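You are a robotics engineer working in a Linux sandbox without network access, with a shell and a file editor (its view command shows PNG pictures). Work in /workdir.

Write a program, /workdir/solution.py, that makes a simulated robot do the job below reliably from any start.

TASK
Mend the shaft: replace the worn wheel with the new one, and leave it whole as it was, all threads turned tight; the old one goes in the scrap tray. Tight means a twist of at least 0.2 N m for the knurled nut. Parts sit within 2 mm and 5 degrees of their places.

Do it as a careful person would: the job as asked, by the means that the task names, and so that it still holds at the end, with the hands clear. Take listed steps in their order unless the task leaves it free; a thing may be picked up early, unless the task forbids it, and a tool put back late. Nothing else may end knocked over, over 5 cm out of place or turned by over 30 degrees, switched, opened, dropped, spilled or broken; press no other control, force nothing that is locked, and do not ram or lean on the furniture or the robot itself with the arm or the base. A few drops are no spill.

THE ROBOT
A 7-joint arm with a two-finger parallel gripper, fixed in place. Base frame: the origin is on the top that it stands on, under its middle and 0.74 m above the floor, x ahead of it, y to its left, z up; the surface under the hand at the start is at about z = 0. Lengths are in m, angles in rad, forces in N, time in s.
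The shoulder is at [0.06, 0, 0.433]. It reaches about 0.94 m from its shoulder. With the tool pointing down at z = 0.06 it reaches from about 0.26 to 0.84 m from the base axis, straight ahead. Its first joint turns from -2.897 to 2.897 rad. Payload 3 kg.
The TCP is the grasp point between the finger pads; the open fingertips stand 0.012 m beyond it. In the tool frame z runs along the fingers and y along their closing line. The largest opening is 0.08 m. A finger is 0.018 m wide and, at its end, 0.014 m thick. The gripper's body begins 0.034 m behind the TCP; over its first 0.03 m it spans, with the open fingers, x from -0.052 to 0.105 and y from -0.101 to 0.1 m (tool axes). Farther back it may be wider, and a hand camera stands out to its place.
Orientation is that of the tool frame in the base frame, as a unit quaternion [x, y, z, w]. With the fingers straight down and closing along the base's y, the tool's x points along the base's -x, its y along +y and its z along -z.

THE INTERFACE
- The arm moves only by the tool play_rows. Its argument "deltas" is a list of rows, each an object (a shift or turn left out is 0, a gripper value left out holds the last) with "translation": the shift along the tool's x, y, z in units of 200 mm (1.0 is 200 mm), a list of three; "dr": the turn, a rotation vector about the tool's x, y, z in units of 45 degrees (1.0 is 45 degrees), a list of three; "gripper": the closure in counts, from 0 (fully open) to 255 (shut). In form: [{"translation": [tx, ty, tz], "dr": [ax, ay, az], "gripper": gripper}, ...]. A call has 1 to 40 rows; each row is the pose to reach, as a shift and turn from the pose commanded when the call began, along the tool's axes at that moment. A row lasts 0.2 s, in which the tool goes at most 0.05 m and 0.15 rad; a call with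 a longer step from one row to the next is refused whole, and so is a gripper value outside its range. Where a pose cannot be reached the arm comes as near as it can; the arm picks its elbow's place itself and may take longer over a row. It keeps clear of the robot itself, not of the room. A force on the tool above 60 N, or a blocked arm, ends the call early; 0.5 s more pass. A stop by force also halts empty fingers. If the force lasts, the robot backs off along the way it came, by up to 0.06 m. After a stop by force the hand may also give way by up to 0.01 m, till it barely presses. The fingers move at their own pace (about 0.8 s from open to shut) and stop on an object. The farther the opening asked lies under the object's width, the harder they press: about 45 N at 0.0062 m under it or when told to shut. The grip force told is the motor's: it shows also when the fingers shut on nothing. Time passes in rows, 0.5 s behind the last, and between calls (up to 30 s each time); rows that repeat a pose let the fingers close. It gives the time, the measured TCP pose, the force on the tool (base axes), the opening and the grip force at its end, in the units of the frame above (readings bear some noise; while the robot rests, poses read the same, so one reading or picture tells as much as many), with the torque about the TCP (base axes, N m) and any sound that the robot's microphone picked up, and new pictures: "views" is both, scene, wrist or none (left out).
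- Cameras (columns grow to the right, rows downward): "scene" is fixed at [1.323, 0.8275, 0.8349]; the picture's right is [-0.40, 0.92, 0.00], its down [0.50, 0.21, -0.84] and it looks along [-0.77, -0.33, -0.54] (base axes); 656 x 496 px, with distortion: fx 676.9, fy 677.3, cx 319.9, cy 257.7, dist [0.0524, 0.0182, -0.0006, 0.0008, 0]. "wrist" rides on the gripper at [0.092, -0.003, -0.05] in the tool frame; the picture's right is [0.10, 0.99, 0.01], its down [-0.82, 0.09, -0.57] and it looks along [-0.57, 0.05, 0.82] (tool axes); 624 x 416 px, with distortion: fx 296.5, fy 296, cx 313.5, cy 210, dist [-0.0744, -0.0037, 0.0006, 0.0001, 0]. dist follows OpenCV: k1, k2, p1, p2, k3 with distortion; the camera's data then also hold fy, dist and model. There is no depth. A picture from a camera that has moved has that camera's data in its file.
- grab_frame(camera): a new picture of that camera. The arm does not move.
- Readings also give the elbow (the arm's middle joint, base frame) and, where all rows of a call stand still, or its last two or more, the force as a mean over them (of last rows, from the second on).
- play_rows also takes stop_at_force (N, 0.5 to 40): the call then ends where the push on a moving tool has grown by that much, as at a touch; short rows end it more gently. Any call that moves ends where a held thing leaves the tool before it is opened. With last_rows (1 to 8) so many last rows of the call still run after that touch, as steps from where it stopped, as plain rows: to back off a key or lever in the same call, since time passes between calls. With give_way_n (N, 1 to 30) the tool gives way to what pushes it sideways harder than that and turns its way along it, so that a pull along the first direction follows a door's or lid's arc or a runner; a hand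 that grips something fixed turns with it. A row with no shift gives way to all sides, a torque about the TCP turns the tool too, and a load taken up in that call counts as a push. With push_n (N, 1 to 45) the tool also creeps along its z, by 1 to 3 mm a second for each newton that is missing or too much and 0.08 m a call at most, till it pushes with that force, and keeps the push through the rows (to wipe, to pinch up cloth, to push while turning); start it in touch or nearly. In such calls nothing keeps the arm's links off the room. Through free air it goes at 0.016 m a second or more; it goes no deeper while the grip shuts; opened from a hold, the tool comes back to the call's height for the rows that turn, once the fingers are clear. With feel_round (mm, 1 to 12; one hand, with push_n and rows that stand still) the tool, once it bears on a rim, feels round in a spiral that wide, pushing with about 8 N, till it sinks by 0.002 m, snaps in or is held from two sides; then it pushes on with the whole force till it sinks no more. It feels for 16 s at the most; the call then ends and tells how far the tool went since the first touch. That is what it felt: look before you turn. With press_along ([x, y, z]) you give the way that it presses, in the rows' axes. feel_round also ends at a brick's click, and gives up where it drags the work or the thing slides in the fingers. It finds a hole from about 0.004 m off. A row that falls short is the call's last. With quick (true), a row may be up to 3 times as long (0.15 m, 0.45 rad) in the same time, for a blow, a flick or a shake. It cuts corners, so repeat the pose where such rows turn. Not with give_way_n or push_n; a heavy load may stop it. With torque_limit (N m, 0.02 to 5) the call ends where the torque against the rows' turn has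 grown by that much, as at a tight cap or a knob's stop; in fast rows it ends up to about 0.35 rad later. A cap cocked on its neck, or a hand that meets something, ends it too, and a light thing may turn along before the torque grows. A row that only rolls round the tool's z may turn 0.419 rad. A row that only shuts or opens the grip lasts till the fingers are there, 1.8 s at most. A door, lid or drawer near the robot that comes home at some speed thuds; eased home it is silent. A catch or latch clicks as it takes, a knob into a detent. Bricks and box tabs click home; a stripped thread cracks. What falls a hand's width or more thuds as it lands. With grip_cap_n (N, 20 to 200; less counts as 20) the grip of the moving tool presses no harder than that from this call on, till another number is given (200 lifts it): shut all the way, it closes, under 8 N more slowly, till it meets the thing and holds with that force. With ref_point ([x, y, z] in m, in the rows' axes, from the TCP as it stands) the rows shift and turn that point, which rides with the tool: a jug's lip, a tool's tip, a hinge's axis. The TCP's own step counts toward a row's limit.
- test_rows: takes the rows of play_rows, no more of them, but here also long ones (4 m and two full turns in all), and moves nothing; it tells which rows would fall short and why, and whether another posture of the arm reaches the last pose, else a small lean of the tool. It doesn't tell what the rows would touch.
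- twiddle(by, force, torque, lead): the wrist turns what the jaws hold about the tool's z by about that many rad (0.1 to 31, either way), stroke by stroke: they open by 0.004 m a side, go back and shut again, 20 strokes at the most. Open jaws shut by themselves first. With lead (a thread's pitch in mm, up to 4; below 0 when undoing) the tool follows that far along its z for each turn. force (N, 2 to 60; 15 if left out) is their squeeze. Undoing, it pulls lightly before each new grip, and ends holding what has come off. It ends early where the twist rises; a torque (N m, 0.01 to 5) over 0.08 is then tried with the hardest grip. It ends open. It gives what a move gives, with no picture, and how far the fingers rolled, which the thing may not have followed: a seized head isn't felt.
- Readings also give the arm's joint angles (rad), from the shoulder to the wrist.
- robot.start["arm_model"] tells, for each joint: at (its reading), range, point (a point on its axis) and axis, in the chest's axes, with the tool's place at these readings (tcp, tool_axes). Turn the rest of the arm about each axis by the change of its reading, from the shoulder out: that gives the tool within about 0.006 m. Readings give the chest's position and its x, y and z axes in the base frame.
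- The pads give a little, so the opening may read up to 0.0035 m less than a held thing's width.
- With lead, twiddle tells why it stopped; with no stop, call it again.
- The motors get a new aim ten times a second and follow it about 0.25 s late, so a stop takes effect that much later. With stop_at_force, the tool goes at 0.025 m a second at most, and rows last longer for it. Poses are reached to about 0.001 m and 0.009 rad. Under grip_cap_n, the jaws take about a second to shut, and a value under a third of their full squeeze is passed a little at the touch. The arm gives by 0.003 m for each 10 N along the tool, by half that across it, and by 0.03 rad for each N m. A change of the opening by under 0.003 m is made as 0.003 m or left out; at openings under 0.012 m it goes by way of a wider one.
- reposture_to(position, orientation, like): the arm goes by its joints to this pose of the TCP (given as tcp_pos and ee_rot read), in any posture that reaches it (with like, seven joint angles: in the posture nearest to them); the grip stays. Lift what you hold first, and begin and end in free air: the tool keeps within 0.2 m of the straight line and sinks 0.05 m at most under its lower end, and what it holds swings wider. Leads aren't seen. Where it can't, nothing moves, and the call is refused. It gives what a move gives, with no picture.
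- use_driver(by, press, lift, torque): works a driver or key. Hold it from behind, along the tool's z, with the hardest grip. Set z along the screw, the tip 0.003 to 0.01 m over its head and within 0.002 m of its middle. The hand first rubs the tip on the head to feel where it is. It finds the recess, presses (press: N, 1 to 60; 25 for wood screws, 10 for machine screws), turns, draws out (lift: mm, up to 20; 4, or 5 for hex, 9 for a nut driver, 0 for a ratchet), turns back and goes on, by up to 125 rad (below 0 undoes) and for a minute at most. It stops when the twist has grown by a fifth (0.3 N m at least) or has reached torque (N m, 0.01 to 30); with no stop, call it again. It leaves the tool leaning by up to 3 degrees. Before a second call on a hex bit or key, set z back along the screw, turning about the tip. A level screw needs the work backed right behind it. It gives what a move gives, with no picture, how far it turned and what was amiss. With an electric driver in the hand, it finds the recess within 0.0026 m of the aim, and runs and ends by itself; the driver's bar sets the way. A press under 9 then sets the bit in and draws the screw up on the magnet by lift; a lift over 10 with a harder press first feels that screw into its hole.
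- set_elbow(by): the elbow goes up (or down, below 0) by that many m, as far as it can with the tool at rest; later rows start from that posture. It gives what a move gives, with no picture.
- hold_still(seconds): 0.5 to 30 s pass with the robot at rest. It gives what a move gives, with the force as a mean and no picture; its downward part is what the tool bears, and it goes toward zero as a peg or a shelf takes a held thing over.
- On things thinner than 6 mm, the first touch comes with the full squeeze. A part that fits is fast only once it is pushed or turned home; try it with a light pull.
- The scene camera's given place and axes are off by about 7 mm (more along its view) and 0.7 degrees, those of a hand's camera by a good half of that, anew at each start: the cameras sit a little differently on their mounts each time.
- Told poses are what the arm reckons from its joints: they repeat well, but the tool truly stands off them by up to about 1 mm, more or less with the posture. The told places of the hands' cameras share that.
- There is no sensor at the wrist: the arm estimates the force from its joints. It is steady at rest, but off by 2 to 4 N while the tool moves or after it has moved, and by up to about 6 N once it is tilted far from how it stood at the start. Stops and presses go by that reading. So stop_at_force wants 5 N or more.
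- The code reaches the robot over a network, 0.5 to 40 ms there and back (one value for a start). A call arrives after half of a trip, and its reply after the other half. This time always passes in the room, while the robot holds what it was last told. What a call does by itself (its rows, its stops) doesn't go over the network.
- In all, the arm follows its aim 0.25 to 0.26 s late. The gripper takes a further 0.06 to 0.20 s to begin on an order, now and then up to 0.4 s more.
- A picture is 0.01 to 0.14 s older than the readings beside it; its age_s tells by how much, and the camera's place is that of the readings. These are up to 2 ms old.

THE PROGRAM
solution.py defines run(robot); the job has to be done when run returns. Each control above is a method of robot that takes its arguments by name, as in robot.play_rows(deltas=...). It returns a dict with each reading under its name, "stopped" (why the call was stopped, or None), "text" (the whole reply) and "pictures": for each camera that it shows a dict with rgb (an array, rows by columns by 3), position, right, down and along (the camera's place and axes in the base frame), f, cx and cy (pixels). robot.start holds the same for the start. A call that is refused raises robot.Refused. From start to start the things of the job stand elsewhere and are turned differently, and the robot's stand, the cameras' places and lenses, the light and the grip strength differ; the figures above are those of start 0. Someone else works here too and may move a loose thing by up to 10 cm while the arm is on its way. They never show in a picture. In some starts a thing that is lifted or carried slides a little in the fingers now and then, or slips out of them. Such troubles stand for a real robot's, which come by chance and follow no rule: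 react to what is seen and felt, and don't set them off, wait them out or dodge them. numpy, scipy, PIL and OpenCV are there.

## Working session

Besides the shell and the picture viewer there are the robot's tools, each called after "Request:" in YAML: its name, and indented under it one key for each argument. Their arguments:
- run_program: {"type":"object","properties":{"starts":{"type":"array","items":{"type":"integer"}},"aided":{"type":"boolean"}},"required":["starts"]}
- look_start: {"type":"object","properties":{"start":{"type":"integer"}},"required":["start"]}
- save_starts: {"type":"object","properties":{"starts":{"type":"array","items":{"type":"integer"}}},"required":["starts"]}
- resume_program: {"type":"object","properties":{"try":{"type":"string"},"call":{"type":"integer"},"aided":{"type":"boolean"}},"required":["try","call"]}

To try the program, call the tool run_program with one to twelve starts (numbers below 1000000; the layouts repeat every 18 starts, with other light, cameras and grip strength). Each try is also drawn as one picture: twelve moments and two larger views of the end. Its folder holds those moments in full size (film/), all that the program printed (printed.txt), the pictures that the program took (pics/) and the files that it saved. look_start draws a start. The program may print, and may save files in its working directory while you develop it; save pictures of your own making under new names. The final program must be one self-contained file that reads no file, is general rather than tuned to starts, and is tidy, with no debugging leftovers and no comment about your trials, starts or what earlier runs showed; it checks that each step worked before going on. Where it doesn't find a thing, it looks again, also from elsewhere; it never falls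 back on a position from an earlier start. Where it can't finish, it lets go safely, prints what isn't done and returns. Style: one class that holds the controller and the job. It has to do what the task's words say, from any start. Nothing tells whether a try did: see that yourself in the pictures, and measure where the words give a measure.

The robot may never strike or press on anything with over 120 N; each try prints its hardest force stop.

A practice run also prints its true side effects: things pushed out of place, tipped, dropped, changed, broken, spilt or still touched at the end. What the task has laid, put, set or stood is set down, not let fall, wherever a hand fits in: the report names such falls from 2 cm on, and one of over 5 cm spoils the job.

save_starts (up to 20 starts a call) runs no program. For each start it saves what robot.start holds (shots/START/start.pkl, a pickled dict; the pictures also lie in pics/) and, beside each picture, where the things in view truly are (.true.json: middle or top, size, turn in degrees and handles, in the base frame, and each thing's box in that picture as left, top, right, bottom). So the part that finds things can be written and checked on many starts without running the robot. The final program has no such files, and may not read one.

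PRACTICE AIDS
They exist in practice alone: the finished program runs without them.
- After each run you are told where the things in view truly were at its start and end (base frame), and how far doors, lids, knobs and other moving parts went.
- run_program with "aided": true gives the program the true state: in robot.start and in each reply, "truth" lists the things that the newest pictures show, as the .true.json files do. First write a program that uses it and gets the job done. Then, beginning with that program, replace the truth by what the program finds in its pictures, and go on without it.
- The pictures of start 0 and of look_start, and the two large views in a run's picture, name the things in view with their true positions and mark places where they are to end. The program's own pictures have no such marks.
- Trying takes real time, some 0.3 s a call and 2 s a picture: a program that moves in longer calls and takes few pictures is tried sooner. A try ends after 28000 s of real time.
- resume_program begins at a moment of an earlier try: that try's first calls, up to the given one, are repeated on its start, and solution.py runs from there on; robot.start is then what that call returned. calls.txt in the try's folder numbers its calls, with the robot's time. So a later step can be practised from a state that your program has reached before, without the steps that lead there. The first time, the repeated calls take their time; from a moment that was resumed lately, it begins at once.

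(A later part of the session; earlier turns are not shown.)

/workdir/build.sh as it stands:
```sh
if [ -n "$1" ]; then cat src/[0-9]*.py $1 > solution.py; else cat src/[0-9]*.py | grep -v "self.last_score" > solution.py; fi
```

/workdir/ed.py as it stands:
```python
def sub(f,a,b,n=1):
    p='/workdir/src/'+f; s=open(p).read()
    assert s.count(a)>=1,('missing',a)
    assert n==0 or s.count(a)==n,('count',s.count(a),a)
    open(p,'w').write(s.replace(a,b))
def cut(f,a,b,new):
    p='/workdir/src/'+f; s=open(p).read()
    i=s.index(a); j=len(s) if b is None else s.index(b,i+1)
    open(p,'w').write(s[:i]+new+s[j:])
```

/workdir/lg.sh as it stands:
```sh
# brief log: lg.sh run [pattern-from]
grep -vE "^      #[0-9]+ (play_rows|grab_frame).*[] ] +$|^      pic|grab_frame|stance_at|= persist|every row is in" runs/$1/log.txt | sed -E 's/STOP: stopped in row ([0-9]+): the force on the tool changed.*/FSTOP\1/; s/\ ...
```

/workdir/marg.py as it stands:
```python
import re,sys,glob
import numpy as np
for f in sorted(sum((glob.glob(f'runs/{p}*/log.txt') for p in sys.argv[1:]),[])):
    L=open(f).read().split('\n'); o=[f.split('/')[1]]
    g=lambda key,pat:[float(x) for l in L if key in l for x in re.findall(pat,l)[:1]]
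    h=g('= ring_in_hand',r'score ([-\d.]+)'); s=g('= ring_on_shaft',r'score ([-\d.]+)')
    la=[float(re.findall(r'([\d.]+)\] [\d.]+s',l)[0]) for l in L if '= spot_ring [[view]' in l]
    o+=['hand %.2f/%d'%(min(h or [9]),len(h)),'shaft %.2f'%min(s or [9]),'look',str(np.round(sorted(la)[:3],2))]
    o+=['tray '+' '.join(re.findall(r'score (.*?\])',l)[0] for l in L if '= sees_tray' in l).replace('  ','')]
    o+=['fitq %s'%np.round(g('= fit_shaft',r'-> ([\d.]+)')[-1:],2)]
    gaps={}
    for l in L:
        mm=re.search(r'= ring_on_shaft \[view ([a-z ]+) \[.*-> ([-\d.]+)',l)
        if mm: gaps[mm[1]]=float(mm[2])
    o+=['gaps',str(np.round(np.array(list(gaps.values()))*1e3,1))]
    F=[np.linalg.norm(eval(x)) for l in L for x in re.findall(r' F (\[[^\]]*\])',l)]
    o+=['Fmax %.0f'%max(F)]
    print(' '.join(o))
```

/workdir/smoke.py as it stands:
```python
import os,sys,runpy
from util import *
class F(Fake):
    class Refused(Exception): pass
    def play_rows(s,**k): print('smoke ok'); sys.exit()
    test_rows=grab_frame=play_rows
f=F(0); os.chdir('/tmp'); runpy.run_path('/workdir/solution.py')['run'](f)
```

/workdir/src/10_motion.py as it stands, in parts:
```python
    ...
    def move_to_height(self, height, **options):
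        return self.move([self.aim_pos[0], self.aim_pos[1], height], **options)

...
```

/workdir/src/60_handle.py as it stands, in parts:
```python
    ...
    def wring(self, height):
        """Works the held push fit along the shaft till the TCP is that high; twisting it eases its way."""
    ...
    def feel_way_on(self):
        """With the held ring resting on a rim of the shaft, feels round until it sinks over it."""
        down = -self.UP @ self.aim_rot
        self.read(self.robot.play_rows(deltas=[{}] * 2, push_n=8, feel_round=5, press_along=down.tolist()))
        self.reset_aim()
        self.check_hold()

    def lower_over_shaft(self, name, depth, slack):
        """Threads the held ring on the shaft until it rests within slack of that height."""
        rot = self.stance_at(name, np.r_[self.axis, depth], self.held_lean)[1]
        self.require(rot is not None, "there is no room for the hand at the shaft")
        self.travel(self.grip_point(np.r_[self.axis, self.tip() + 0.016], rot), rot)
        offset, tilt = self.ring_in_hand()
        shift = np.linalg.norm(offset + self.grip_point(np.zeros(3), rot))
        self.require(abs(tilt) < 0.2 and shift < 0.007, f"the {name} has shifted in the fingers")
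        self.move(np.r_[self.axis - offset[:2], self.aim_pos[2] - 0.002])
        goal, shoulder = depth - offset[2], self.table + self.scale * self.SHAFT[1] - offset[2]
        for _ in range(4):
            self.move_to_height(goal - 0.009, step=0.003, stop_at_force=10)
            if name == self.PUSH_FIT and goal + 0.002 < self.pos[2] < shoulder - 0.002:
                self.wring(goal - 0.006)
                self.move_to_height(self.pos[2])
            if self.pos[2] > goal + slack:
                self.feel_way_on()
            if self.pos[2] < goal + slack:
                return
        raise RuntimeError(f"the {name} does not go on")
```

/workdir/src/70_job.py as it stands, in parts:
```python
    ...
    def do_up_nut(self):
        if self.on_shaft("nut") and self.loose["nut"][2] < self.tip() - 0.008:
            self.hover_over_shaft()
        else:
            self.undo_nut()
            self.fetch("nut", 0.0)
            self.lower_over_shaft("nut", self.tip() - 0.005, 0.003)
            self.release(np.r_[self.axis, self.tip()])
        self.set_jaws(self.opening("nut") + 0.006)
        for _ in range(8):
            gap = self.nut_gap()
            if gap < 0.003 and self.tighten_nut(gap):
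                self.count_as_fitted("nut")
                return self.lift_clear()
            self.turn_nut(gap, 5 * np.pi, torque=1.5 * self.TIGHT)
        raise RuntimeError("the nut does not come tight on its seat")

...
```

Request:
resume_program:
  try: "023_start10"
  call: 173
  aided: true

```text
start 10: the program ran to its end; ended at 899 s after 230 calls; force stops 0; side effects: none; picture: runs/033_start10/film.png
truly, at the start (base frame, m): belt pulley middle [0.486, 0.196, 0.034], turned 9.0 degrees; brass spacer middle [0.486, 0.196, 0.048], turned 9.0 degrees; new wheel middle [0.549, 0.303, 0.003], turned -47.0 degrees; brass spacer middle [0.486, 0.196, 0.078], turned 9.0 degrees; ball bearing middle [0.486, 0.196, 0.091], turned 9.0 degrees; end collar middle [0.486, 0.196, 0.102], turned 9.0 degrees; knurled nut middle [0.486, 0.196, 0.115], turned 9.0 degrees; worn wheel middle [0.486, 0.196, 0.063], turned 9.0 degrees; scrap tray top [0.696, 0.298, -0.002], turned 15.0 degrees; leaflet middle [0.399, 0.46, 0.134], turned 14.0 degrees; scrap tray middle [0.696, 0.298, 0.008], turned 15.0 degrees
truly, at the end (base frame, m): belt pulley middle [0.486, 0.196, 0.034], turned 9.0 degrees; brass spacer middle [0.486, 0.196, 0.048], turned 9.0 degrees; new wheel middle [0.486, 0.196, 0.063], turned -99.0 degrees; brass spacer middle [0.486, 0.196, 0.078], turned 10.0 degrees; ball bearing middle [0.486, 0.196, 0.091], turned -37.0 degrees; end collar middle [0.486, 0.196, 0.102], turned 9.0 degrees; knurled nut middle [0.486, 0.196, 0.115], turned -59.0 degrees; worn wheel middle [0.692, 0.298, 0.007], turned -65.0 degrees; scrap tray top [0.697, 0.298, -0.002], turned 15.0 degrees; leaflet middle [0.399, 0.46, 0.134],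 turned 14.0 degrees; scrap tray middle [0.697, 0.298, 0.008], turned 15.0 degrees
Trouble: the new wheel slipped out of the fingers.
```

```bash
cd /workdir && sh lg.sh 033_start10 230 | grep -A9 "lower_over_shaft \[" | grep -v "fit_ring" | head -70
```

```text
>> lower_over_shaft [new wheel 0.0540 0.0050]
 TRUTH new wheel [0.486, 0.196] [0.139, 0.158] 179
 = ring_in_hand [] -> [[-0.002 -0.001 -0.0162] 0.0187] 0.1s score 0.79 ring at [0.4856 0.1948 0.1399]
 #80 p 32 f10 t 524.2 [0.4871, 0.1958, 0.071] F [-1.2, -0.5, 0.5] w 0.052 37.9 j [ 0.11 0.92 0.34 1.75 -0.27 1.33 0.19] FSTOP31
 TRUTH new wheel [0.486, 0.196] [0.055, 0.072] 180
 = ring_on_shaft [view new wheel ] -> -0.0003 0.1s score 0.7 
>> persist [fit spacer]
STATE 86
--
>> lower_over_shaft [spacer 0.0709 0.0050]
 TRUTH brass spacer [0.486, 0.197] [0.139, 0.152] 0
 = ring_in_hand [] -> [[-0.0018 -0.0007 -0.0175] 0.0364] 0.1s score 0.72 ring at [0.4853 0.1958 0.1386]
 #102 p 25 f10 t 555.9 [0.4867, 0.1958, 0.0885] F [-1.9, 0.5, 0.0] w 0.0304 38.0 j [ 0.09 0.88 0.37 1.78 -0.28 1.35 0.19] FSTOP24
 TRUTH brass spacer [0.486, 0.196] [0.072, 0.085] 0
 = ring_on_shaft [view spacer ] -> -0.0013 0.1s score 0.5 
>> persist [fit bearing]
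STATE 108
--
>> lower_over_shaft [bearing 0.0840 0.0050]
 TRUTH ball bearing [0.487, 0.196] [0.14, 0.151] 0
 = ring_in_hand [] -> [[ 0.0013 0.0003 -0.0137] 0.0014] 0.1s score 0.82 ring at [0.486 0.195 0.1401]
 #142 p 21 f10 t 609.8 [0.4834, 0.1947, 0.117] F [-0.7, 1.1, 0.5] w 0.0389 37.5 j [ 0.09 0.48 0.26 2.44 -0.48 0.26 0.35] FSTOP14
 #143 p 2 t 615.8 [0.4836, 0.1943, 0.1148] F [-0.6, 1.5, 1.5] w 0.0389 38.0 j [ 0.09 0.49 0.26 2.44 -0.48 0.25 0.34] STOP: stopped in row 2: it sank and bears again, or is held from two sides; the commanded pose is now the measure
 #144 p 9 f10 t 616.8 [0.4836, 0.1944, 0.1148] F [-0.4, 1.4, 1.6] w 0.0389 37.7 j [ 0.09 0.49 0.26 2.44 -0.48 0.25 0.34] FSTOP2
 #145 p 2 t 621.4 [0.483, 0.1947, 0.1145] F [-0.4, 1.7, 1.1] w 0.0389 37.7 j [ 0.11 0.48 0.24 2.45 -0.48 0.23 0.36] STOP: stopped in row 2: it sank and bears again, or is held from two sides; the commanded pose is now the measured
 #146 p 9 f10 t 622.5 [0.4831, 0.1947, 0.1144] F [-0.5, 1.6, 1.4] w 0.0389 38.1 j [ 0.11 0.48 0.24 2.45 -0.48 0.23 0.36] FSTOP3
>> wring [0.0917]
--
>> lower_over_shaft [collar 0.0952 0.0050]
 TRUTH end collar [0.486, 0.196] [0.136, 0.147] 0
 = ring_in_hand [] -> [[-0.0022 -0.0014 -0.0196] 0.0029] 0.1s score 0.74 ring at [0.4856 0.1947 0.1361]
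 #175 p 17 f10 t 676.1 [0.4878, 0.1956, 0.1159] F [-4.3, -0.1, 1.5] w 0.0275 37.5 j [ 0.04 0.83 0.41 1.8 -0.28 1.39 0.21] FSTOP16
 TRUTH end collar [0.486, 0.196] [0.096, 0.108] 0
 = ring_on_shaft [view collar ] -> -0.0002 0.1s score 0.5 
>> persist [do_up_nut]
STATE 181
--
>> lower_over_shaft [nut 0.1187 0.0030]
 TRUTH knurled nut [0.486, 0.196] [0.14, 0.154] 0
 = ring_in_hand [] -> [[ 0.0014 0.0008 -0.0152] 0.0375] 0.1s score 0.81 ring at [0.4866 0.1958 0.1388]
 #197 p 9 f10 t 700.9 [0.4848, 0.1952, 0.1321] F [-0.5, -1.3, 1.5] w 0.0338 37.8 j [ 0.01 0.45 0.34 2.45 -0.5 0.3 0.36] FSTOP9
 TRUTH knurled nut [0.486, 0.196] [0.118, 0.132] 0
 = ring_on_shaft [view nut ] -> 0.0108 0.1s score 0.75 
 #203 twiddle 0 {'by': 15.707963267948966} t 769.2 [0.4852, 0.1954, 0.1226] F [-1.3, 0.9, 0.1] w 0.0538 0.0 j [ 0.25 0.45 0.13 2.46 -0.31 0.24 -0.24] ['fingers rolled: 15.708']
 TRUTH knurled nut [0.486, 0.196] [0.113, 0.128] 0
```

```bash
cd /workdir && python3 - <<'E'
from ed import *
sub('60_handle.py','''            if name == self.PUSH_FIT and goal + 0.002 < self.pos[2] < shoulder - 0.002:
                self.wring(goal - 0.006)
                self.move_to_height(self.pos[2])
            if self.pos[2] > goal + slack:
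                self.feel_way_on()
''','''            if self.pos[2] > goal + slack:
                self.feel_way_on()
            if name == self.PUSH_FIT and goal + 0.002 < self.pos[2] < shoulder + 0.003:
                self.wring(goal - 0.006)
                self.move_to_height(self.pos[2])
''')
sub('70_job.py','if gap < 0.003 and self.tighten_nut','if gap < 0.0035 and self.tighten_nut')
E
sh build.sh src/dev_log.py && python3 smoke.py; cat summ.py
```

```text
smoke ok
import json,pickle,sys
for s in range(20):
    d=pickle.load(open(f'shots/{s}/start.pkl','rb'))
    t=json.load(open(f'shots/{s}/pics/000_scene.true.json'))['things']
    print('==',s,d['tcp_pos'],d['ee_rot'],'scene',d['pictures']['scene']['position'])
    for x in sorted([x for x in t if 'centre' in x],key=lambda x:(x['name'] in('leaflet','scrap tray') or x['name'].startswith('new'),x['centre'][2])):
        print('   ',x['name'],x['centre'],x['size'],x['yaw'],x['tilt'],x['foot_top_z'])
```

Request:
run_program:
  starts: [19,20,25,27,28,30,32,36,39,40,41,53]
  aided: true

```text
start 19: the program ran to its end; ended at 801 s after 318 calls; force stops 0; side effects: none; picture: runs/034_start19/film.png
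truly, at the start (base frame, m): belt pulley middle [0.481, 0.228, 0.039], turned 14.0 degrees; brass spacer middle [0.481, 0.228, 0.053], turned 14.0 degrees; new wheel middle [0.727, 0.256, 0.006], turned 160.0 degrees; brass spacer middle [0.481, 0.228, 0.085], turned 14.0 degrees; ball bearing middle [0.481, 0.228, 0.098], turned 14.0 degrees; end collar middle [0.481, 0.228, 0.109], turned 14.0 degrees; knurled nut middle [0.481, 0.228, 0.124], turned 126.0 degrees; worn wheel middle [0.481, 0.228, 0.069], turned 14.0 degrees; scrap tray top [0.671, 0.358, 0.001], turned 11.0 degrees; leaflet middle [0.419, 0.499, 0.134], turned 17.0 degrees
truly, at the end (base frame, m): belt pulley middle [0.481, 0.228, 0.039], turned 14.0 degrees; brass spacer middle [0.481, 0.228, 0.053], turned 14.0 degrees; new wheel middle [0.481, 0.228, 0.069], turned -88.0 degrees; brass spacer middle [0.481, 0.228, 0.085], turned 13.0 degrees; ball bearing middle [0.482, 0.228, 0.098], turned 13.0 degrees; end collar middle [0.481, 0.229, 0.109], turned 30.0 degrees; knurled nut middle [0.481, 0.228, 0.123], turned 53.0 degrees; worn wheel middle [0.672, 0.359, 0.01], turned 76.0 degrees; scrap tray top [0.672, 0.359, 0.001], turned 12.0 degrees; scrap tray middle [0.672, 0.359, 0.012], turned 12.0 degrees; leaflet middle [0.419, 0.499, 0.134], turned 17.0 degrees
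The shaft is mended.

start 20: the program ran to its end; ended at 894 s after 404 calls; force stops 1, the hardest at 60 N; side effects: none; picture: runs/034_start20/film.png
truly, at the start (base frame, m): belt pulley middle [0.24, -0.387, 0.039], turned 127.0 degrees; new wheel middle [0.198, -0.302, 0.008], turned 160.0 degrees; brass spacer middle [0.24, -0.387, 0.082], turned 127.0 degrees; ball bearing middle [0.24, -0.387, 0.094], turned 127.0 degrees; end collar middle [0.24, -0.387, 0.106], turned 127.0 degrees; knurled nut middle [0.24, -0.387, 0.119], turned -142.0 degrees; worn wheel middle [0.24, -0.387, 0.067], turned 127.0 degrees; scrap tray top [0.04, -0.266, 0.004], turned 139.0 degrees; leaflet middle [0.068, -0.597, 0.133], turned 129.0 degrees
truly, at the end (base frame, m): belt pulley middle [0.24, -0.388, 0.039], turned 129.0 degrees; new wheel middle [0.239, -0.388, 0.067], turned 89.0 degrees; brass spacer middle [0.239, -0.387, 0.082], turned 133.0 degrees; ball bearing middle [0.24, -0.388, 0.094], turned 128.0 degrees; end collar middle [0.24, -0.388, 0.106], turned 128.0 degrees; knurled nut middle [0.24, -0.387, 0.119], turned 111.0 degrees; worn wheel middle [0.042, -0.266, 0.012], turned 94.0 degrees; scrap tray top [0.04, -0.266, 0.004], turned 139.0 degrees; scrap tray middle [0.04, -0.266, 0.014], turned 139.0 degrees; leaflet middle [0.068, -0.597, 0.133], turned 129.0 degrees
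Trouble: the new wheel slipped out of the fingers.
Trouble: the spacer slipped out of the fingers.
Trouble: the nut is not where it was.
The shaft is mended.

start 25: the program ran to its end; ended at 849 s after 329 calls; force stops 0; side effects: none; picture: runs/034_start25/film.png
truly, at the start (base frame, m): belt pulley middle [0.599, 0.494, 0.037], turned 47.0 degrees; brass spacer middle [0.599, 0.494, 0.051], turned 47.0 degrees; new wheel middle [0.677, 0.388, 0.006], turned -84.0 degrees; brass spacer middle [0.599, 0.494, 0.081], turned 47.0 degrees; ball bearing middle [0.599, 0.494, 0.093], turned 47.0 degrees; end collar middle [0.599, 0.494, 0.104], turned 47.0 degrees; knurled nut middle [0.599, 0.494, 0.119], turned -28.0 degrees; worn wheel middle [0.599, 0.494, 0.066], turned 47.0 degrees; scrap tray top [0.663, 0.603, 0.001], turned -40.0 degrees
truly, at the end (base frame, m): belt pulley middle [0.599, 0.494, 0.037], turned 46.0 degrees; brass spacer middle [0.599, 0.494, 0.051], turned 46.0 degrees; new wheel middle [0.599, 0.494, 0.066], turned -62.0 degrees; brass spacer middle [0.599, 0.494, 0.081], turned 42.0 degrees; ball bearing middle [0.599, 0.494, 0.093], turned 61.0 degrees; end collar middle [0.599, 0.494, 0.104], turned 1.0 degrees; knurled nut middle [0.599, 0.494, 0.118], turned 125.0 degrees; worn wheel middle [0.624, 0.607, 0.009], turned -69.0 degrees; scrap tray top [0.664, 0.603, 0.001], turned -40.0 degrees; scrap tray middle [0.664, 0.603, 0.01], turned -40.0 degrees; leaflet middle [0.376, 0.642, 0.136], turned 44.0 degrees
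The shaft is mended.

start 27: the program ran to its end; ended at 789 s after 313 calls; force stops 0; side effects: none; picture: runs/034_start27/film.png
truly, at the start (base frame, m): belt pulley middle [0.488, 0.024, 0.034], turned -178.0 degrees; brass spacer middle [0.488, 0.024, 0.049], turned -178.0 degrees; new wheel middle [0.417, 0.155, 0.002], turned 11.0 degrees; brass spacer middle [0.488, 0.024, 0.08], turned -178.0 degrees; ball bearing middle [0.488, 0.023, 0.093], turned -178.0 degrees; end collar middle [0.488, 0.023, 0.104], turned -178.0 degrees; knurled nut middle [0.488, 0.024, 0.118], turned -178.0 degrees; worn wheel middle [0.488, 0.024, 0.064], turned -178.0 degrees; scrap tray top [0.309, 0.008, -0.003], turned -6.0 degrees
truly, at the end (base frame, m): belt pulley middle [0.488, 0.024, 0.034], turned -177.0 degrees; brass spacer middle [0.488, 0.023, 0.049], turned -177.0 degrees; new wheel middle [0.488, 0.024, 0.064], turned -24.0 degrees; brass spacer middle [0.488, 0.023, 0.08], turned 107.0 degrees; ball bearing middle [0.488, 0.024, 0.093], turned -179.0 degrees; end collar middle [0.488, 0.023, 0.104], turned -179.0 degrees; knurled nut middle [0.488, 0.024, 0.118], turned 118.0 degrees; worn wheel middle [0.312, 0.011, 0.006], turned -103.0 degrees; scrap tray top [0.309, 0.008, -0.003], turned -6.0 degrees; scrap tray middle [0.309, 0.008, 0.007], turned -6.0 degrees; leaflet middle [0.588, -0.205, 0.12], turned -176.0 degrees
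The shaft is mended.

start 28: the program ran to its end; ended at 817 s after 328 calls; force stops 0; side effects: none; picture: runs/034_start28/film.png
truly, at the start (base frame, m): belt pulley middle [0.486, 0.196, 0.034], turned 9.0 degrees; brass spacer middle [0.486, 0.196, 0.048], turned 9.0 degrees; new wheel middle [0.549, 0.303, 0.003], turned -47.0 degrees; brass spacer middle [0.486, 0.196, 0.078], turned 9.0 degrees; ball bearing middle [0.486, 0.196, 0.091], turned 9.0 degrees; end collar middle [0.486, 0.196, 0.102], turned 9.0 degrees; knurled nut middle [0.486, 0.196, 0.115], turned 9.0 degrees; worn wheel middle [0.486, 0.196, 0.063], turned 9.0 degrees; scrap tray top [0.696, 0.298, -0.002], turned 15.0 degrees; leaflet middle [0.399, 0.46, 0.134], turned 14.0 degrees
truly, at the end (base frame, m): belt pulley middle [0.486, 0.196, 0.034], turned 9.0 degrees; brass spacer middle [0.486, 0.196, 0.048], turned 9.0 degrees; new wheel middle [0.486, 0.196, 0.063], turned 16.0 degrees; brass spacer middle [0.486, 0.196, 0.078], turned 9.0 degrees; ball bearing middle [0.486, 0.196, 0.091], turned 10.0 degrees; end collar middle [0.486, 0.196, 0.102], turned 9.0 degrees; knurled nut middle [0.486, 0.196, 0.115], turned -65.0 degrees; worn wheel middle [0.696, 0.296, 0.007], turned 70.0 degrees; scrap tray top [0.697, 0.298, -0.002], turned 15.0 degrees; scrap tray middle [0.697, 0.298, 0.008], turned 15.0 degrees; leaflet middle [0.399, 0.46, 0.134], turned 14.0 degrees
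The shaft is mended.

start 30: the program ran to its end; ended at 770 s after 348 calls; force stops 0; side effects: none; picture: runs/034_start30/film.png
truly, at the start (base frame, m): belt pulley middle [0.406, 0.028, 0.037], turned 169.0 degrees; brass spacer middle [0.406, 0.028, 0.051], turned 169.0 degrees; new wheel middle [0.199, 0.259, 0.004], turned -178.0 degrees; brass spacer middle [0.406, 0.028, 0.083], turned 169.0 degrees; ball bearing middle [0.406, 0.028, 0.096], turned 169.0 degrees; end collar middle [0.406, 0.028, 0.108], turned 169.0 degrees; knurled nut middle [0.406, 0.028, 0.125], turned 111.0 degrees; worn wheel middle [0.406, 0.028, 0.067], turned 169.0 degrees
truly, at the end (base frame, m): belt pulley middle [0.406, 0.028, 0.037], turned 169.0 degrees; brass spacer middle [0.406, 0.028, 0.051], turned 169.0 degrees; new wheel middle [0.406, 0.028, 0.067], turned 126.0 degrees; brass spacer middle [0.406, 0.028, 0.083], turned 94.0 degrees; ball bearing middle [0.406, 0.028, 0.096], turned 169.0 degrees; end collar middle [0.406, 0.028, 0.108], turned -176.0 degrees; knurled nut middle [0.406, 0.028, 0.122], turned -91.0 degrees; worn wheel middle [0.261, -0.003, 0.007], turned 162.0 degrees; scrap tray top [0.259, -0.003, -0.001], turned 112.0 degrees; scrap tray middle [0.259, -0.003, 0.008], turned 112.0 degrees; leaflet middle [0.396, -0.262, 0.134], turned 171.0 degrees
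Trouble: the nut slipped out of the fingers.
Trouble: the nut slipped out of the fingers.
The shaft is mended.

start 32: the program ran to its end; ended at 743 s after 323 calls; force stops 0; side effects: none; picture: runs/034_start32/film.png
truly, at the start (base frame, m): belt pulley middle [0.389, -0.132, 0.036], turned 174.0 degrees; brass spacer middle [0.389, -0.132, 0.051], turned 174.0 degrees; new wheel middle [0.323, -0.036, 0.004], turned 131.0 degrees; brass spacer middle [0.389, -0.132, 0.082], turned 174.0 degrees; ball bearing middle [0.389, -0.132, 0.095], turned 174.0 degrees; end collar middle [0.389, -0.132, 0.106], turned 174.0 degrees; knurled nut middle [0.389, -0.132, 0.122], turned -125.0 degrees; worn wheel middle [0.389, -0.132, 0.066], turned 174.0 degrees; scrap tray top [0.167, -0.187, -0.001], turned 160.0 degrees; leaflet middle [0.5, -0.383, 0.133], turned 170.0 degrees; scrap tray middle [0.167, -0.187, 0.009], turned 160.0 degrees
truly, at the end (base frame, m): belt pulley middle [0.388, -0.133, 0.036], turned 174.0 degrees; brass spacer middle [0.389, -0.133, 0.051], turned 174.0 degrees; new wheel middle [0.389, -0.132, 0.066], turned 27.0 degrees; brass spacer middle [0.389, -0.133, 0.082], turned -171.0 degrees; ball bearing middle [0.389, -0.133, 0.095], turned 172.0 degrees; end collar middle [0.389, -0.132, 0.106], turned 144.0 degrees; knurled nut middle [0.389, -0.132, 0.12], turned 164.0 degrees; worn wheel middle [0.169, -0.188, 0.008], turned 90.0 degrees; scrap tray top [0.167, -0.187, -0.001], turned 160.0 degrees; scrap tray middle [0.167, -0.187, 0.009], turned 160.0 degrees; leaflet middle [0.5, -0.383, 0.133], turned 170.0 degrees
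Trouble: the collar slipped out of the fingers.
The shaft is mended.

start 36: the program ran to its end; ended at 816 s after 320 calls; force stops 0; side effects: none; picture: runs/034_start36/film.png
truly, at the start (base frame, m): belt pulley middle [0.277, 0.405, 0.04], turned 59.0 degrees; brass spacer middle [0.277, 0.405, 0.055], turned 59.0 degrees; new wheel middle [0.515, 0.565, 0.008], turned 127.0 degrees; brass spacer middle [0.277, 0.405, 0.085], turned 59.0 degrees; ball bearing middle [0.277, 0.405, 0.098], turned 59.0 degrees; end collar middle [0.277, 0.405, 0.109], turned 59.0 degrees; knurled nut middle [0.277, 0.405, 0.125], turned 78.0 degrees; worn wheel middle [0.277, 0.405, 0.07], turned 59.0 degrees; scrap tray top [0.331, 0.576, 0.004], turned 42.0 degrees
truly, at the end (base frame, m): belt pulley middle [0.277, 0.405, 0.04], turned 59.0 degrees; brass spacer middle [0.277, 0.405, 0.055], turned 59.0 degrees; new wheel middle [0.277, 0.405, 0.07], turned -103.0 degrees; brass spacer middle [0.277, 0.405, 0.085], turned 59.0 degrees; ball bearing middle [0.277, 0.405, 0.098], turned 49.0 degrees; end collar middle [0.277, 0.405, 0.109], turned 60.0 degrees; knurled nut middle [0.277, 0.405, 0.123], turned -69.0 degrees; worn wheel middle [0.331, 0.578, 0.012], turned -13.0 degrees; scrap tray top [0.332, 0.577, 0.004], turned 42.0 degrees; scrap tray middle [0.332, 0.577, 0.014], turned 42.0 degrees; leaflet middle [0.063, 0.522, 0.132], turned 56.0 degrees
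Trouble: the nut slipped out of the fingers.
The shaft is mended.

start 39: the program ran to its end; ended at 775 s after 339 calls; force stops 0; side effects: none; picture: runs/034_start39/film.png
truly, at the start (base frame, m): belt pulley middle [0.498, -0.018, 0.04], turned 168.0 degrees; brass spacer middle [0.498, -0.018, 0.055], turned 168.0 degrees; new wheel middle [0.524, 0.112, 0.008], turned 83.0 degrees; brass spacer middle [0.498, -0.018, 0.086], turned 168.0 degrees; ball bearing middle [0.498, -0.018, 0.098], turned 168.0 degrees; end collar middle [0.498, -0.018, 0.11], turned 168.0 degrees; knurled nut middle [0.498, -0.018, 0.126], turned -47.0 degrees; worn wheel middle [0.498, -0.018, 0.07], turned 168.0 degrees; scrap tray top [0.342, 0.096, 0.003], turned 172.0 degrees; leaflet middle [0.456, -0.24, 0.139], turned 167.0 degrees; scrap tray middle [0.342, 0.096, 0.013], turned 172.0 degrees
truly, at the end (base frame, m): belt pulley middle [0.498, -0.017, 0.04], turned 167.0 degrees; brass spacer middle [0.498, -0.017, 0.055], turned 167.0 degrees; new wheel middle [0.498, -0.017, 0.07], turned 65.0 degrees; brass spacer middle [0.498, -0.017, 0.086], turned 159.0 degrees; ball bearing middle [0.498, -0.017, 0.098], turned 161.0 degrees; end collar middle [0.498, -0.017, 0.11], turned 17.0 degrees; knurled nut middle [0.498, -0.018, 0.124], turned 10.0 degrees; worn wheel middle [0.343, 0.096, 0.012], turned -52.0 degrees; scrap tray top [0.342, 0.095, 0.003], turned 172.0 degrees; scrap tray middle [0.342, 0.095, 0.013], turned 172.0 degrees; leaflet middle [0.456, -0.24, 0.139], turned 167.0 degrees
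Trouble: the spacer slipped out of the fingers.
The shaft is mended.

start 40: the program ran to its end; ended at 889 s after 407 calls; force stops 0; side effects: none; picture: runs/034_start40/film.png
truly, at the start (base frame, m): belt pulley middle [0.214, 0.456, 0.032], turned 41.0 degrees; brass spacer middle [0.214, 0.456, 0.046], turned 41.0 degrees; new wheel middle [0.356, 0.589, 0.0], turned -62.0 degrees; brass spacer middle [0.214, 0.456, 0.076], turned 41.0 degrees; ball bearing middle [0.214, 0.456, 0.089], turned 41.0 degrees; end collar middle [0.214, 0.456, 0.1], turned 41.0 degrees; knurled nut middle [0.214, 0.456, 0.116], turned 134.0 degrees; worn wheel middle [0.214, 0.456, 0.061], turned 41.0 degrees; scrap tray top [0.442, 0.468, -0.004], turned -56.0 degrees; scrap tray middle [0.442, 0.468, 0.006], turned -56.0 degrees
truly, at the end (base frame, m): belt pulley middle [0.214, 0.456, 0.032], turned 41.0 degrees; brass spacer middle [0.215, 0.456, 0.046], turned 41.0 degrees; new wheel middle [0.214, 0.456, 0.061], turned -144.0 degrees; brass spacer middle [0.215, 0.456, 0.076], turned -170.0 degrees; ball bearing middle [0.215, 0.457, 0.089], turned 29.0 degrees; end collar middle [0.214, 0.456, 0.1], turned 42.0 degrees; knurled nut middle [0.214, 0.456, 0.114], turned -45.0 degrees; worn wheel middle [0.441, 0.469, 0.004], turned -129.0 degrees; scrap tray top [0.442, 0.469, -0.004], turned -56.0 degrees; scrap tray middle [0.442, 0.469, 0.006], turned -56.0 degrees
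Trouble: the bearing slipped out of the fingers.
Trouble: the spacer slipped out of the fingers.
The shaft is mended.

start 41: the program ran to its end; ended at 837 s after 325 calls; force stops 0; side effects: none; picture: runs/034_start41/film.png
truly, at the start (base frame, m): belt pulley middle [0.332, -0.287, 0.036], turned 140.0 degrees; brass spacer middle [0.332, -0.287, 0.051], turned 140.0 degrees; new wheel middle [0.394, -0.174, 0.005], turned 61.0 degrees; brass spacer middle [0.332, -0.287, 0.082], turned 140.0 degrees; ball bearing middle [0.332, -0.287, 0.094], turned 140.0 degrees; end collar middle [0.332, -0.287, 0.106], turned 140.0 degrees; knurled nut middle [0.332, -0.287, 0.119], turned 140.0 degrees; worn wheel middle [0.332, -0.287, 0.066], turned 140.0 degrees; scrap tray top [0.127, -0.204, 0.0], turned 124.0 degrees
truly, at the end (base frame, m): belt pulley middle [0.333, -0.287, 0.036], turned 137.0 degrees; brass spacer middle [0.333, -0.287, 0.051], turned 147.0 degrees; new wheel middle [0.333, -0.287, 0.066], turned 18.0 degrees; brass spacer middle [0.333, -0.287, 0.082], turned 147.0 degrees; ball bearing middle [0.332, -0.288, 0.094], turned 145.0 degrees; end collar middle [0.333, -0.287, 0.106], turned 156.0 degrees; knurled nut middle [0.332, -0.287, 0.119], turned 69.0 degrees; worn wheel middle [0.134, -0.213, 0.009], turned 71.0 degrees; scrap tray top [0.127, -0.204, 0.0], turned 124.0 degrees; scrap tray middle [0.127, -0.204, 0.01], turned 124.0 degrees; leaflet middle [0.091, -0.498, 0.122], turned 140.0 degrees
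The shaft is mended.

start 53: the program ran to its end; ended at 1069 s after 509 calls; force stops 0; side effects: none; picture: runs/034_start53/film.png
truly, at the start (base frame, m): belt pulley middle [0.444, 0.042, 0.035], turned -166.0 degrees; brass spacer middle [0.444, 0.042, 0.049], turned -166.0 degrees; new wheel middle [0.429, -0.049, 0.003], turned 170.0 degrees; brass spacer middle [0.444, 0.042, 0.08], turned -166.0 degrees; ball bearing middle [0.444, 0.042, 0.093], turned -166.0 degrees; end collar middle [0.444, 0.042, 0.104], turned -166.0 degrees; knurled nut middle [0.444, 0.042, 0.119], turned 66.0 degrees; worn wheel middle [0.444, 0.042, 0.065], turned -166.0 degrees; scrap tray top [0.255, -0.069, -0.002], turned -162.0 degrees; leaflet middle [0.591, -0.23, 0.13], turned -164.0 degrees
truly, at the end (base frame, m): belt pulley middle [0.444, 0.042, 0.035], turned -166.0 degrees; brass spacer middle [0.444, 0.042, 0.049], turned -167.0 degrees; new wheel middle [0.444, 0.042, 0.065], turned -180.0 degrees; brass spacer middle [0.444, 0.042, 0.08], turned -168.0 degrees; ball bearing middle [0.444, 0.042, 0.093], turned -69.0 degrees; end collar middle [0.444, 0.042, 0.104], turned -166.0 degrees; knurled nut middle [0.444, 0.042, 0.118], turned -98.0 degrees; worn wheel middle [0.256, -0.068, 0.007], turned 159.0 degrees; scrap tray top [0.255, -0.069, -0.002], turned -162.0 degrees; scrap tray middle [0.255, -0.069, 0.007], turned -162.0 degrees; leaflet middle [0.591, -0.23, 0.13], turned -164.0 degrees
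Trouble: the worn wheel slipped out of the fingers.
Trouble: the new wheel slipped out of the fingers.
Trouble: the new wheel has shifted in the fingers.
Trouble: the bearing slipped out of the fingers.
Trouble: the bearing slipped out of the fingers.
The shaft is mended.
```

```bash
cd /workdir && python3 marg.py 034; grep -n "STOP" runs/034_start20/log.txt | grep -v "force on the tool changed" | cut -c1-330 | head -20
```

```text
034_start19 hand 0.77/5 shaft 0.49 look [0.67 0.7  0.71] tray [1. 450.] fitq [0.68] gaps [ 0.5 -0.8 -1.9 -0.  -0.6] Fmax 29
034_start20 hand 0.71/5 shaft 0.42 look [0.   0.27 0.63] tray [1. 329.] fitq [0.52] gaps [ 0.2 -1.  -1.5 -0.2 -1.1] Fmax 30
034_start25 hand 0.74/5 shaft 0.43 look [0.71 0.72 0.73] tray [1. 604.] fitq [0.61] gaps [ 2.9 -0.8 -2.3 -0.2 -2. ] Fmax 28
034_start27 hand 0.74/5 shaft 0.43 look [0.73 0.74 0.78] tray [1. 380.] fitq [0.6] gaps [ 0.1 -0.9 -1.7 -0.5 -1.9] Fmax 28
034_start28 hand 0.71/5 shaft 0.43 look [0.63 0.67 0.75] tray [1. 416.] fitq [0.52] gaps [ 0.5 -0.3 -2.5  0.5 -1.9] Fmax 29
034_start30 hand 0.75/5 shaft 0.48 look [0.54 0.7  0.74] tray [1. 296.] fitq [0.52] gaps [ 0.4 -1.9 -3.1 -1.7 -2.3] Fmax 29
034_start32 hand 0.75/5 shaft 0.48 look [0.69 0.72 0.72] tray [0.95 281.] fitq [0.62] gaps [ 0.9 -1.3 -1.5  0.4 -1. ] Fmax 19
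034_start36 hand 0.44/5 shaft 0.47 look [0.64 0.65 0.66] tray [1. 421.] fitq [0.52] gaps [ 0.9 -0.3 -0.8  0.4 -0.5] Fmax 31
034_start39 hand 0.76/5 shaft 0.41 look [0.7  0.76 0.77] tray [1. 399.] fitq [0.58] gaps [ 0.7 -0.7 -1.3  0.1 -0.8] Fmax 26
034_start40 hand 0.76/5 shaft 0.42 look [0.65 0.69 0.75] tray [1. 454.] fitq [0.59] gaps [ 0.8 -1.7 -2.7  0.1 -1.3] Fmax 27
034_start41 hand 0.78/5 shaft 0.43 look [0.74 0.76 0.79] tray [1. 404.] fitq [0.64] gaps [ 0.9 -1.1 -1.   0.1 -1. ] Fmax 29
034_start53 hand 0.45/6 shaft 0.41 look [0.65 0.65 0.66] tray [1. 370.] fitq [0.55] gaps [ 0.2 -1.2 -1.4 -0.4 -1.2] Fmax 28
63:      #36 play_rows 15 {'stop_at_force': 6} t 39.5 [0.4089, -0.3578, 0.0121] F [-0.2, 1.2, 1.3] w 0.0 0.0 j [-1.08  0.84  0.17  2.17 -0.73  0.19  0.55] STOP: stopped in row 13: the force on the tool passed its limit at 60 N (the readings are from after the stop); the commanded pose is now the measured one 
109:      #61 twiddle 0 {'by': -9.42477796076938} t 234.2 [0.2394, -0.3872, 0.1368] F [0.5, 0.4, -1.1] w 0.0333 28.7 j [-1.8   0.42  0.52  2.55 -0.76  0.3  -3.08] STOP: it has come off its thread and is still held ['fingers rolled: -9.425']
308:      #169 play_rows 6 {'stop_at_force': 25} t 417.6 [0.433, -0.4381, 0.0464] F [0.4, 0.2, 0.4] w 0.0281 0.1 j [-0.72  1.16 -0.06  1.25 -0.24  1.46 -0.31] STOP: stopped in row 6: the held thing left the tool; the commanded pose is now the measured one 
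403:      #221 play_rows 26  t 485.9 [0.3262, -0.3024, 0.1696] F [0.2, 0.2, 0.8] w 0.0 34.3 j [-0.44  0.29 -0.18  2.55 -1.16  0.81 -0.44] STOP: stopped in row 9: the held thing left the tool; the commanded pose is now the measured one ['heard: thud']
502:      #275 play_rows 2  t 563.9 [0.2393, -0.3879, 0.1173] F [-0.1, 1.3, 0.1] w 0.0371 47.6 j [-0.89  0.41 -0.16  2.57  0.42  0.17 -0.31] STOP: stopped in row 2: it sank and bears again, or is held from two sides; the commanded pose is now the measured one 
671:      #372 twiddle 0 {'by': 15.707963267948966} t 848.8 [0.2393, -0.3871, 0.1231] F [-0.5, -0.9, -0.1] w 0.0528 0.0 j [-0.83  0.4  -0.22  2.57  0.45  0.2  -0.57] STOP: the twist at the wrist rose to the torque asked for ['fingers rolled: 4.084']
680:      #377 play_rows 40  t 855.5 [0.2398, -0.3875, 0.122] F [-1.0, -0.5, 1.4] w 0.034 48.2 j [-0.87  0.4  -0.18  2.58  0.38  0.18 -0.72] STOP: stopped in row 10: the torque grew by the amount asked; the commanded pose is now the measured one 
```

```bash
cd /workdir && sh lg.sh 034_start53 170 | grep -B12 -A6 "has shifted" | head -50
```

```text
 = spot_ring [V spacer [ 0.4337 0.1931 -0.0056] 0.0090 0.0030] -> [[ 0.4337 0.1901 -0.0056] 0.6964] 0.0s 
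 = spot_ring [V worn wheel [ 0.4748 0.3161 -0.0056] 0.0090 0.0030] -> [[ 0.4748 0.3131 -0.0056] 0.7048] 0.0s 
 = spot_ring [V new wheel [ 0.654 0.1499 -0.0056] 0.0090 0.0030] -> [[ 0.654 0.1529 -0.0056] 0.8199] 0.0s 
>> pick_up [new wheel 0.7854]
 = approach [new wheel [ 0.654 0.1529 -0.0056] [0.7854 0.0000 0.2094 0.3840 0.5411]] -> [R 0.0000] 0.1s 
 = spot_ring [V new wheel [ 0.654 0.1529 -0.0056] 0.0150 0.0015] -> [[ 0.654 0.1514 -0.0056] 0.7049] 0.0s 
 = fit_ring [view new wheel [ 0.654 0.1514 -0.0056] [0.0030 0.0030 0.0003 0.0100 0.0100]] -> [[ 0.6542 0.1521 -0.0058] [ 0.0025 -0.0072 1. ]] 0.0s 
>> grasp [new wheel [ 0.6542 0.1521 -0.0058] R 0.0000]
>> lower_over_shaft [new wheel 0.0565 0.0050]
 TRUTH new wheel [0.444, 0.042] [0.132, 0.15] 0
 = fit_ring [view new wheel [0.4422 0.0417 0.1354] [0.0040 0.0040 0.0040 0.1000 0.1000]] -> [[0.4431 0.0422 0.1313] [ 0.0212 -0.0312 0.9993]] 0.0s 
 = ring_in_hand [] -> [[-0.0022 0.0002 -0.0297] -0.0177] 0.1s score 0.45 ring at [0.4431 0.0422 0.1313]
 XX lower_over_shaft the new wheel has shifted in the fingers
!!! Trouble: the new wheel has shifted in the fingers.
>> park []
>> set_down [[ 0.3134 0.1718 -0.0056] R]
 #235 p 8 f8 t 513.5 [0.3146, 0.1736, 0.023] F [0.7, 3.0, 4.0] w 0.053 31.9 j [ 0.55 0.76 0.08 2.3 -0.28 0.88 0.04] FSTOP8
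 #236 p 12 f7 t 514.5 [0.3145, 0.1736, 0.023] F [0.5, 2.5, 4.8] w 0.053 32.0 j [ 0.55 0.76 0.08 2.3 -0.28 0.89 0.04] FSTOP2
 #237 p 12 f7 t 515.5 [0.3146, 0.1737, 0.023] F [0.9, 2.8, 3.6] w 0.053 32.0 j [ 0.55 0.76 0.09 2.3 -0.28 0.88 0.04] FSTOP3
 TRUTH new wheel [0.314, 0.172] [-0.006, 0.011] 0
```

```bash
cd /workdir && grep -n -B14 "= ring_on_shaft \[view new wheel" runs/034_start25/log.txt | cut -c1-220; sed -n 58,68p runs/034_start20/log.txt | cut -c1-200; ls runs/034_start25/pics | head -3; cat rdata.py
```

```text
303-  = fit_ring [view new wheel [0.5977 0.4948 0.1437] [0.0040 0.0040 0.0040 0.1000 0.1000]] -> [[0.5984 0.4943 0.1431] [0.0007 0.0142 0.9999]] 0.0s   
304-  = ring_in_hand [] -> [[-0.0016  0.0018 -0.0173] 0.0123] 0.1s score 0.74  ring at [0.5984 0.4943 0.1431]
305-      #170 play_rows 1  t 413.3 [0.601, 0.4922, 0.1582] F [3.7, 0.1, 1.9] w 0.0515 36.7 j [0.57 0.95 0.03 1.4  0.99 0.96 1.02]  
306-      #171 play_rows 31 {'stop_at_force': 10} t 416.7 [0.6011, 0.4921, 0.1243] F [1.6, 0.6, 1.0] w 0.0515 37.1 j [0.57 1.03 0.04 1.35 0.99 0.95 1.  ] STOP: stopped in row 14: the force on the tool changed by as much 
307-      #172 play_rows 2  t 421.9 [0.6002, 0.4922, 0.0748] F [2.9, 0.0, 3.5] w 0.0515 37.0 j [0.56 1.15 0.06 1.26 0.98 0.93 0.97] STOP: stopped in row 2: it sank and bears again, or is held from two sides; the commande
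308-      #173 play_rows 2 {'grip_cap_n': 200} t 423.0 [0.6002, 0.4922, 0.0748] F [3.0, 0.3, 3.3] w 0.0665 0.0 j [0.56 1.15 0.06 1.26 0.98 0.93 0.97]  
309-      #174 play_rows 1  t 423.7 [0.6002, 0.4922, 0.0772] F [2.3, 0.8, 1.3] w 0.0665 0.1 j [0.56 1.14 0.06 1.27 0.98 0.93 0.97]  
310-      #175 play_rows 18 {'stop_at_force': 25} t 427.8 [0.6005, 0.4925, 0.1667] F [2.5, 0.6, 0.3] w 0.0665 0.0 j [0.56 0.94 0.05 1.41 0.96 0.97 1.04]  
311-      #176 test_rows every row is in reach
312-      #177 play_rows 17  t 431.9 [0.6002, 0.4934, 0.1712] F [-0.4, 0.9, -0.7] w 0.0665 0.0 j [ 0.81  0.9  -0.09  1.38  0.09  0.86 -0.05]  
313-      #178 grab_frame 
314-      pic 23
315-        TRUTH new wheel [0.6, 0.494] [0.057, 0.074] 0
316-  = fit_ring [view new wheel [0.5995 0.4937 0.0564] [0.0003 0.0003 0.0030 0.0100 0.0100]] -> [[0.5996 0.4935 0.0565] [ 0.0008 -0.0024  1.    ]] 0.0s   
317:  = ring_on_shaft [view new wheel [boss pulley lower spacer]] -> -0.0008 0.1s score 0.58  
  = stance_at [nut [ 0.4099 -0.3574 -0.0006] 0.0000] -> [2.7824 arr(3, 3)] 0.1s  swing -0 
      #32 test_rows every row is in reach
      #33 play_rows 13  t 34.2 [0.4091, -0.3573, 0.0642] F [-0.3, -0.9, -0.1] w 0.0799 0.1 j [-1.15  0.69  0.25  2.26 -0.66  0.26  0.48]  
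      #34 play_rows 1  t 35.0 [0.4092, -0.3575, 0.0441] F [0.1, -0.3, 1.3] w 0.0799 0.1 j [-1.11  0.75  0.21  2.22 -0.68  0.23  0.5 ]  
      #35 play_rows 2 {'grip_cap_n': 200} t 36.5 [0.4092, -0.3574, 0.0439] F [0.3, -0.5, 1.2] w 0.0 37.2 j [-1.11  0.75  0.21  2.22 -0.68  0.23  0.5 ]  
      #36 play_rows 15 {'stop_at_force': 6} t 39.5 [0.4089, -0.3578, 0.0121] F [-0.2, 1.2, 1.3] w 0.0 0.0 j [-1.08  0.84  0.17  2.17 -0.73  0.19  0.55] STOP: stopped in row 13: the force on the tool p
      #37 play_rows 1  t 40.2 [0.409, -0.3579, 0.0121] F [-2.1, 3.0, 9.6] w 0.0 0.2 j [-1.08  0.84  0.17  2.17 -0.73  0.19  0.55]  
      #38 play_rows 2  t 41.1 [0.4101, -0.3575, 0.0442] F [0.9, 0.3, 0.0] w 0.0 0.1 j [-1.12  0.75  0.22  2.22 -0.7   0.23  0.52]  
      #39 play_rows 2 {'grip_cap_n': 200} t 43.1 [0.4101, -0.3575, 0.044] F [0.6, 0.2, 0.0] w 0.0799 0.0 j [-1.12  0.75  0.22  2.22 -0.7   0.23  0.52]  
  = feel_table [] -> 0.0001 0.2s   
  = fit_shaft [[view view view view view] 0.0000] -> 0.5235 0.6s   
000_scene.json
000_scene.png
000_wrist.json
# pictures of logged runs with hand pose and truth
from util import *
import re
from solution import ShaftMender
TN={'nut':'knurled nut','collar':'end collar','bearing':'ball bearing','spacer':'brass spacer','new wheel':'new wheel','worn wheel':'worn wheel'}
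def events(pat,key):
    for f in sorted(glob.glob(f'runs/{pat}*/log.txt')):
        d=os.path.dirname(f); s=int(d.split('start')[1]); m=ShaftMender(Fake(s)); T={}
        W=sorted(glob.glob(d+'/pics/*_wrist.png')); c0=load(W[0]); 
        R0=np.array([c0['right'],c0['down'],c0['along']]); Rt=np.diag([-1.,1,-1]); A=R0@Rt; off=None; w=.08
        for l in open(f):
            if l.startswith('STATE'): m.__dict__.update(pickle.load(open(d+'/state_%s.pkl'%l.split()[1],'rb')))
            if off is None and l.startswith('STATE'): off=(np.array(c0['position'])-m.pos)@m.rot; A=R0@m.rot
            x=re.search(r' w ([\d.]+) ',l)
            if x: w=float(x[1])
            if l.startswith('      pic'): k=int(l.split()[1])
            x=re.match(r'\s+TRUTH (.*?) (\[.*?\]) (\[.*?\]) (\d+)',l)
            if x: T[x[1]]=(eval(x[2]),eval(x[3]),int(x[4]))
            x=re.search(r'(?:lower_over_shaft \[|ring_on_shaft \[view |spot_ring \[\[view\] )([a-z]+(?: wheel)?)',l)
            if x: name=x[1]
            if '= '+key in l:
                c=load(W[k]); m.rot=np.array([c['right'],c['down'],c['along']]).T@A; m.pos=np.array(c['position'])-m.rot@off; m.width=w
                m.held=name if key=='ring_in_hand' else None
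                t=T[TN[name]]
                yield d[5:],m,name,m.as_view(c,'wrist'),np.r_[t[0],np.mean(t[1])-m.size(name)[1]/2],l
```

```bash
cd /workdir && sh lg.sh 034_start25 200 | sed -n '/persist \[do_up_nut/,/persist \[scrap/p' | grep -v "TRUTH [bne]"; grep SHAFT runs/034_start25/log.txt; grep "TRUTH end collar" runs/034_start25/log.txt | tail -2
```

```text
>> persist [do_up_nut]
STATE 256
>> pick_up [nut 0.0000]
 = approach [nut [ 0.4686 0.3822 -0.0024] [0.0000 0.0000 0.2094 0.3840 0.5411]] -> [R 0.0000] 0.1s 
 = spot_ring [V nut [ 0.4686 0.3822 -0.0024] 0.0150 0.0015] -> [[ 0.4686 0.3822 -0.0024] 0.8267] 0.0s 
 = fit_ring [view nut [ 0.4686 0.3822 -0.0024] [0.0030 0.0030 0.0003 0.0100 0.0100]] -> [[ 0.4684 0.3827 -0.0024] [-0.0006 0.0001 1. ]] 0.0s 
>> grasp [nut [ 0.4684 0.3827 -0.0024] R 0.0000]
>> lower_over_shaft [nut 0.1221 0.0030]
 TRUTH knurled nut [0.6, 0.494] [0.143, 0.157] 0
 = fit_ring [view nut [0.6028 0.4965 0.1401] [0.0040 0.0040 0.0040 0.1000 0.1000]] -> [[0.601 0.4944 0.1425] [-0.0354 -0.0125 0.9993]] 0.0s 
 = ring_in_hand [] -> [[ 0.0012 0.0006 -0.0144] 0.0346] 0.1s score 0.88 ring at [0.601 0.4944 0.1425]
 #272 p 10 f10 t 589.8 [0.5985, 0.493, 0.1354] F [-1.2, -3.2, 1.3] w 0.0353 36.8 j [ 0.49 1. 0.33 1.35 -0.38 0.85 0.19] FSTOP10
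 TRUTH knurled nut [0.599, 0.494] [0.121, 0.135] 0
 = fit_ring [view nut [0.5995 0.4937 0.1208] [0.0003 0.0003 0.0030 0.0100 0.0100]] -> [[0.5993 0.4937 0.1211] [-0.0033 -0.0013 1. ]] 0.0s 
 = ring_on_shaft [view nut ] -> 0.0114 0.1s score 0.82 
 #278 twiddle 0 {'by': 15.707963267948966} t 657.9 [0.5993, 0.4939, 0.1261] F [1.4, -2.5, 0.0] w 0.0539 0.1 j [ 0.54 1.02 0.28 1.33 -0.32 0.85 -0.33] ['fingers rolled: 15.708']
 TRUTH knurled nut [0.599, 0.494] [0.117, 0.131] 0
 = fit_ring [view nut [0.5995 0.4937 0.1168] [0.0003 0.0003 0.0030 0.0100 0.0100]] -> [[0.5993 0.4937 0.117 ] [-0.0031 -0.0047 1. ]] 0.0s 
 = ring_on_shaft [view nut ] -> 0.0073 0.0s score 0.67 
 #282 twiddle 0 {'by': 15.707963267948966} t 722.1 [0.599, 0.4931, 0.1229] F [1.5, -0.7, 1.2] w 0.054 0.1 j [ 0.54 1.01 0.27 1.34 -0.28 0.83 -0.35] ['fingers rolled: 15.708']
 TRUTH knurled nut [0.599, 0.494] [0.113, 0.127] 0
 = fit_ring [view nut [0.5995 0.4937 0.1133] [0.0003 0.0003 0.0030 0.0100 0.0100]] -> [[0.5993 0.4936 0.1128] [-0.0045 -0.0069 1. ]] 0.0s 
 = ring_on_shaft [view nut ] -> 0.0031 0.1s score 0.64 
 = tighten_nut [0.0031] -> False 0.0s 
 #296 twiddle 0 {'by': 15.707963267948966} t 796.9 [0.5991, 0.494, 0.1204] F [0.4, 0.6, 0.9] w 0.054 0.1 j [ 0.49 1.03 0.34 1.33 -0.39 0.84 -0.84] STOP: the twist at the wrist rose to the torque asked
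 TRUTH knurled nut [0.599, 0.494] [0.111, 0.125] 0
 = fit_ring [view nut [0.5995 0.4937 0.1128] [0.0003 0.0003 0.0030 0.0100 0.0100]] -> [[0.5996 0.4937 0.1127] [ 0.0005 -0.0031 1. ]] 0.0s 
 = ring_on_shaft [view nut ] -> 0.0029 0.1s score 0.43 
 #301 p 40 t 802.9 [0.599, 0.4937, 0.1224] F [2.0, -1.7, 0.4] w 0.0353 36.3 j [ 0.56 1.01 0.24 1.34 -0.28 0.83 -0.32] STOP: stopped in row 7: the torque grew by the amount asked; the commanded pose is
 = tighten_nut [0.0029] -> True 0.0s 
>> persist [scrap_worn_wheel]
  SHAFT [0.5994 0.4937] table -0.0016 scale 0.971 [-0.0027  0.0007 -0.0067  0.0065 -0.0023  0.0065]
  SHAFT [0.5995 0.4937] table -0.0024 scale 0.974 [-0.0027  0.0003 -0.0067  0.0073 -0.0021  0.0072]
        TRUTH end collar [0.599, 0.494] [0.142, 0.153] 0
        TRUTH end collar [0.599, 0.494] [0.099, 0.11] 0
```

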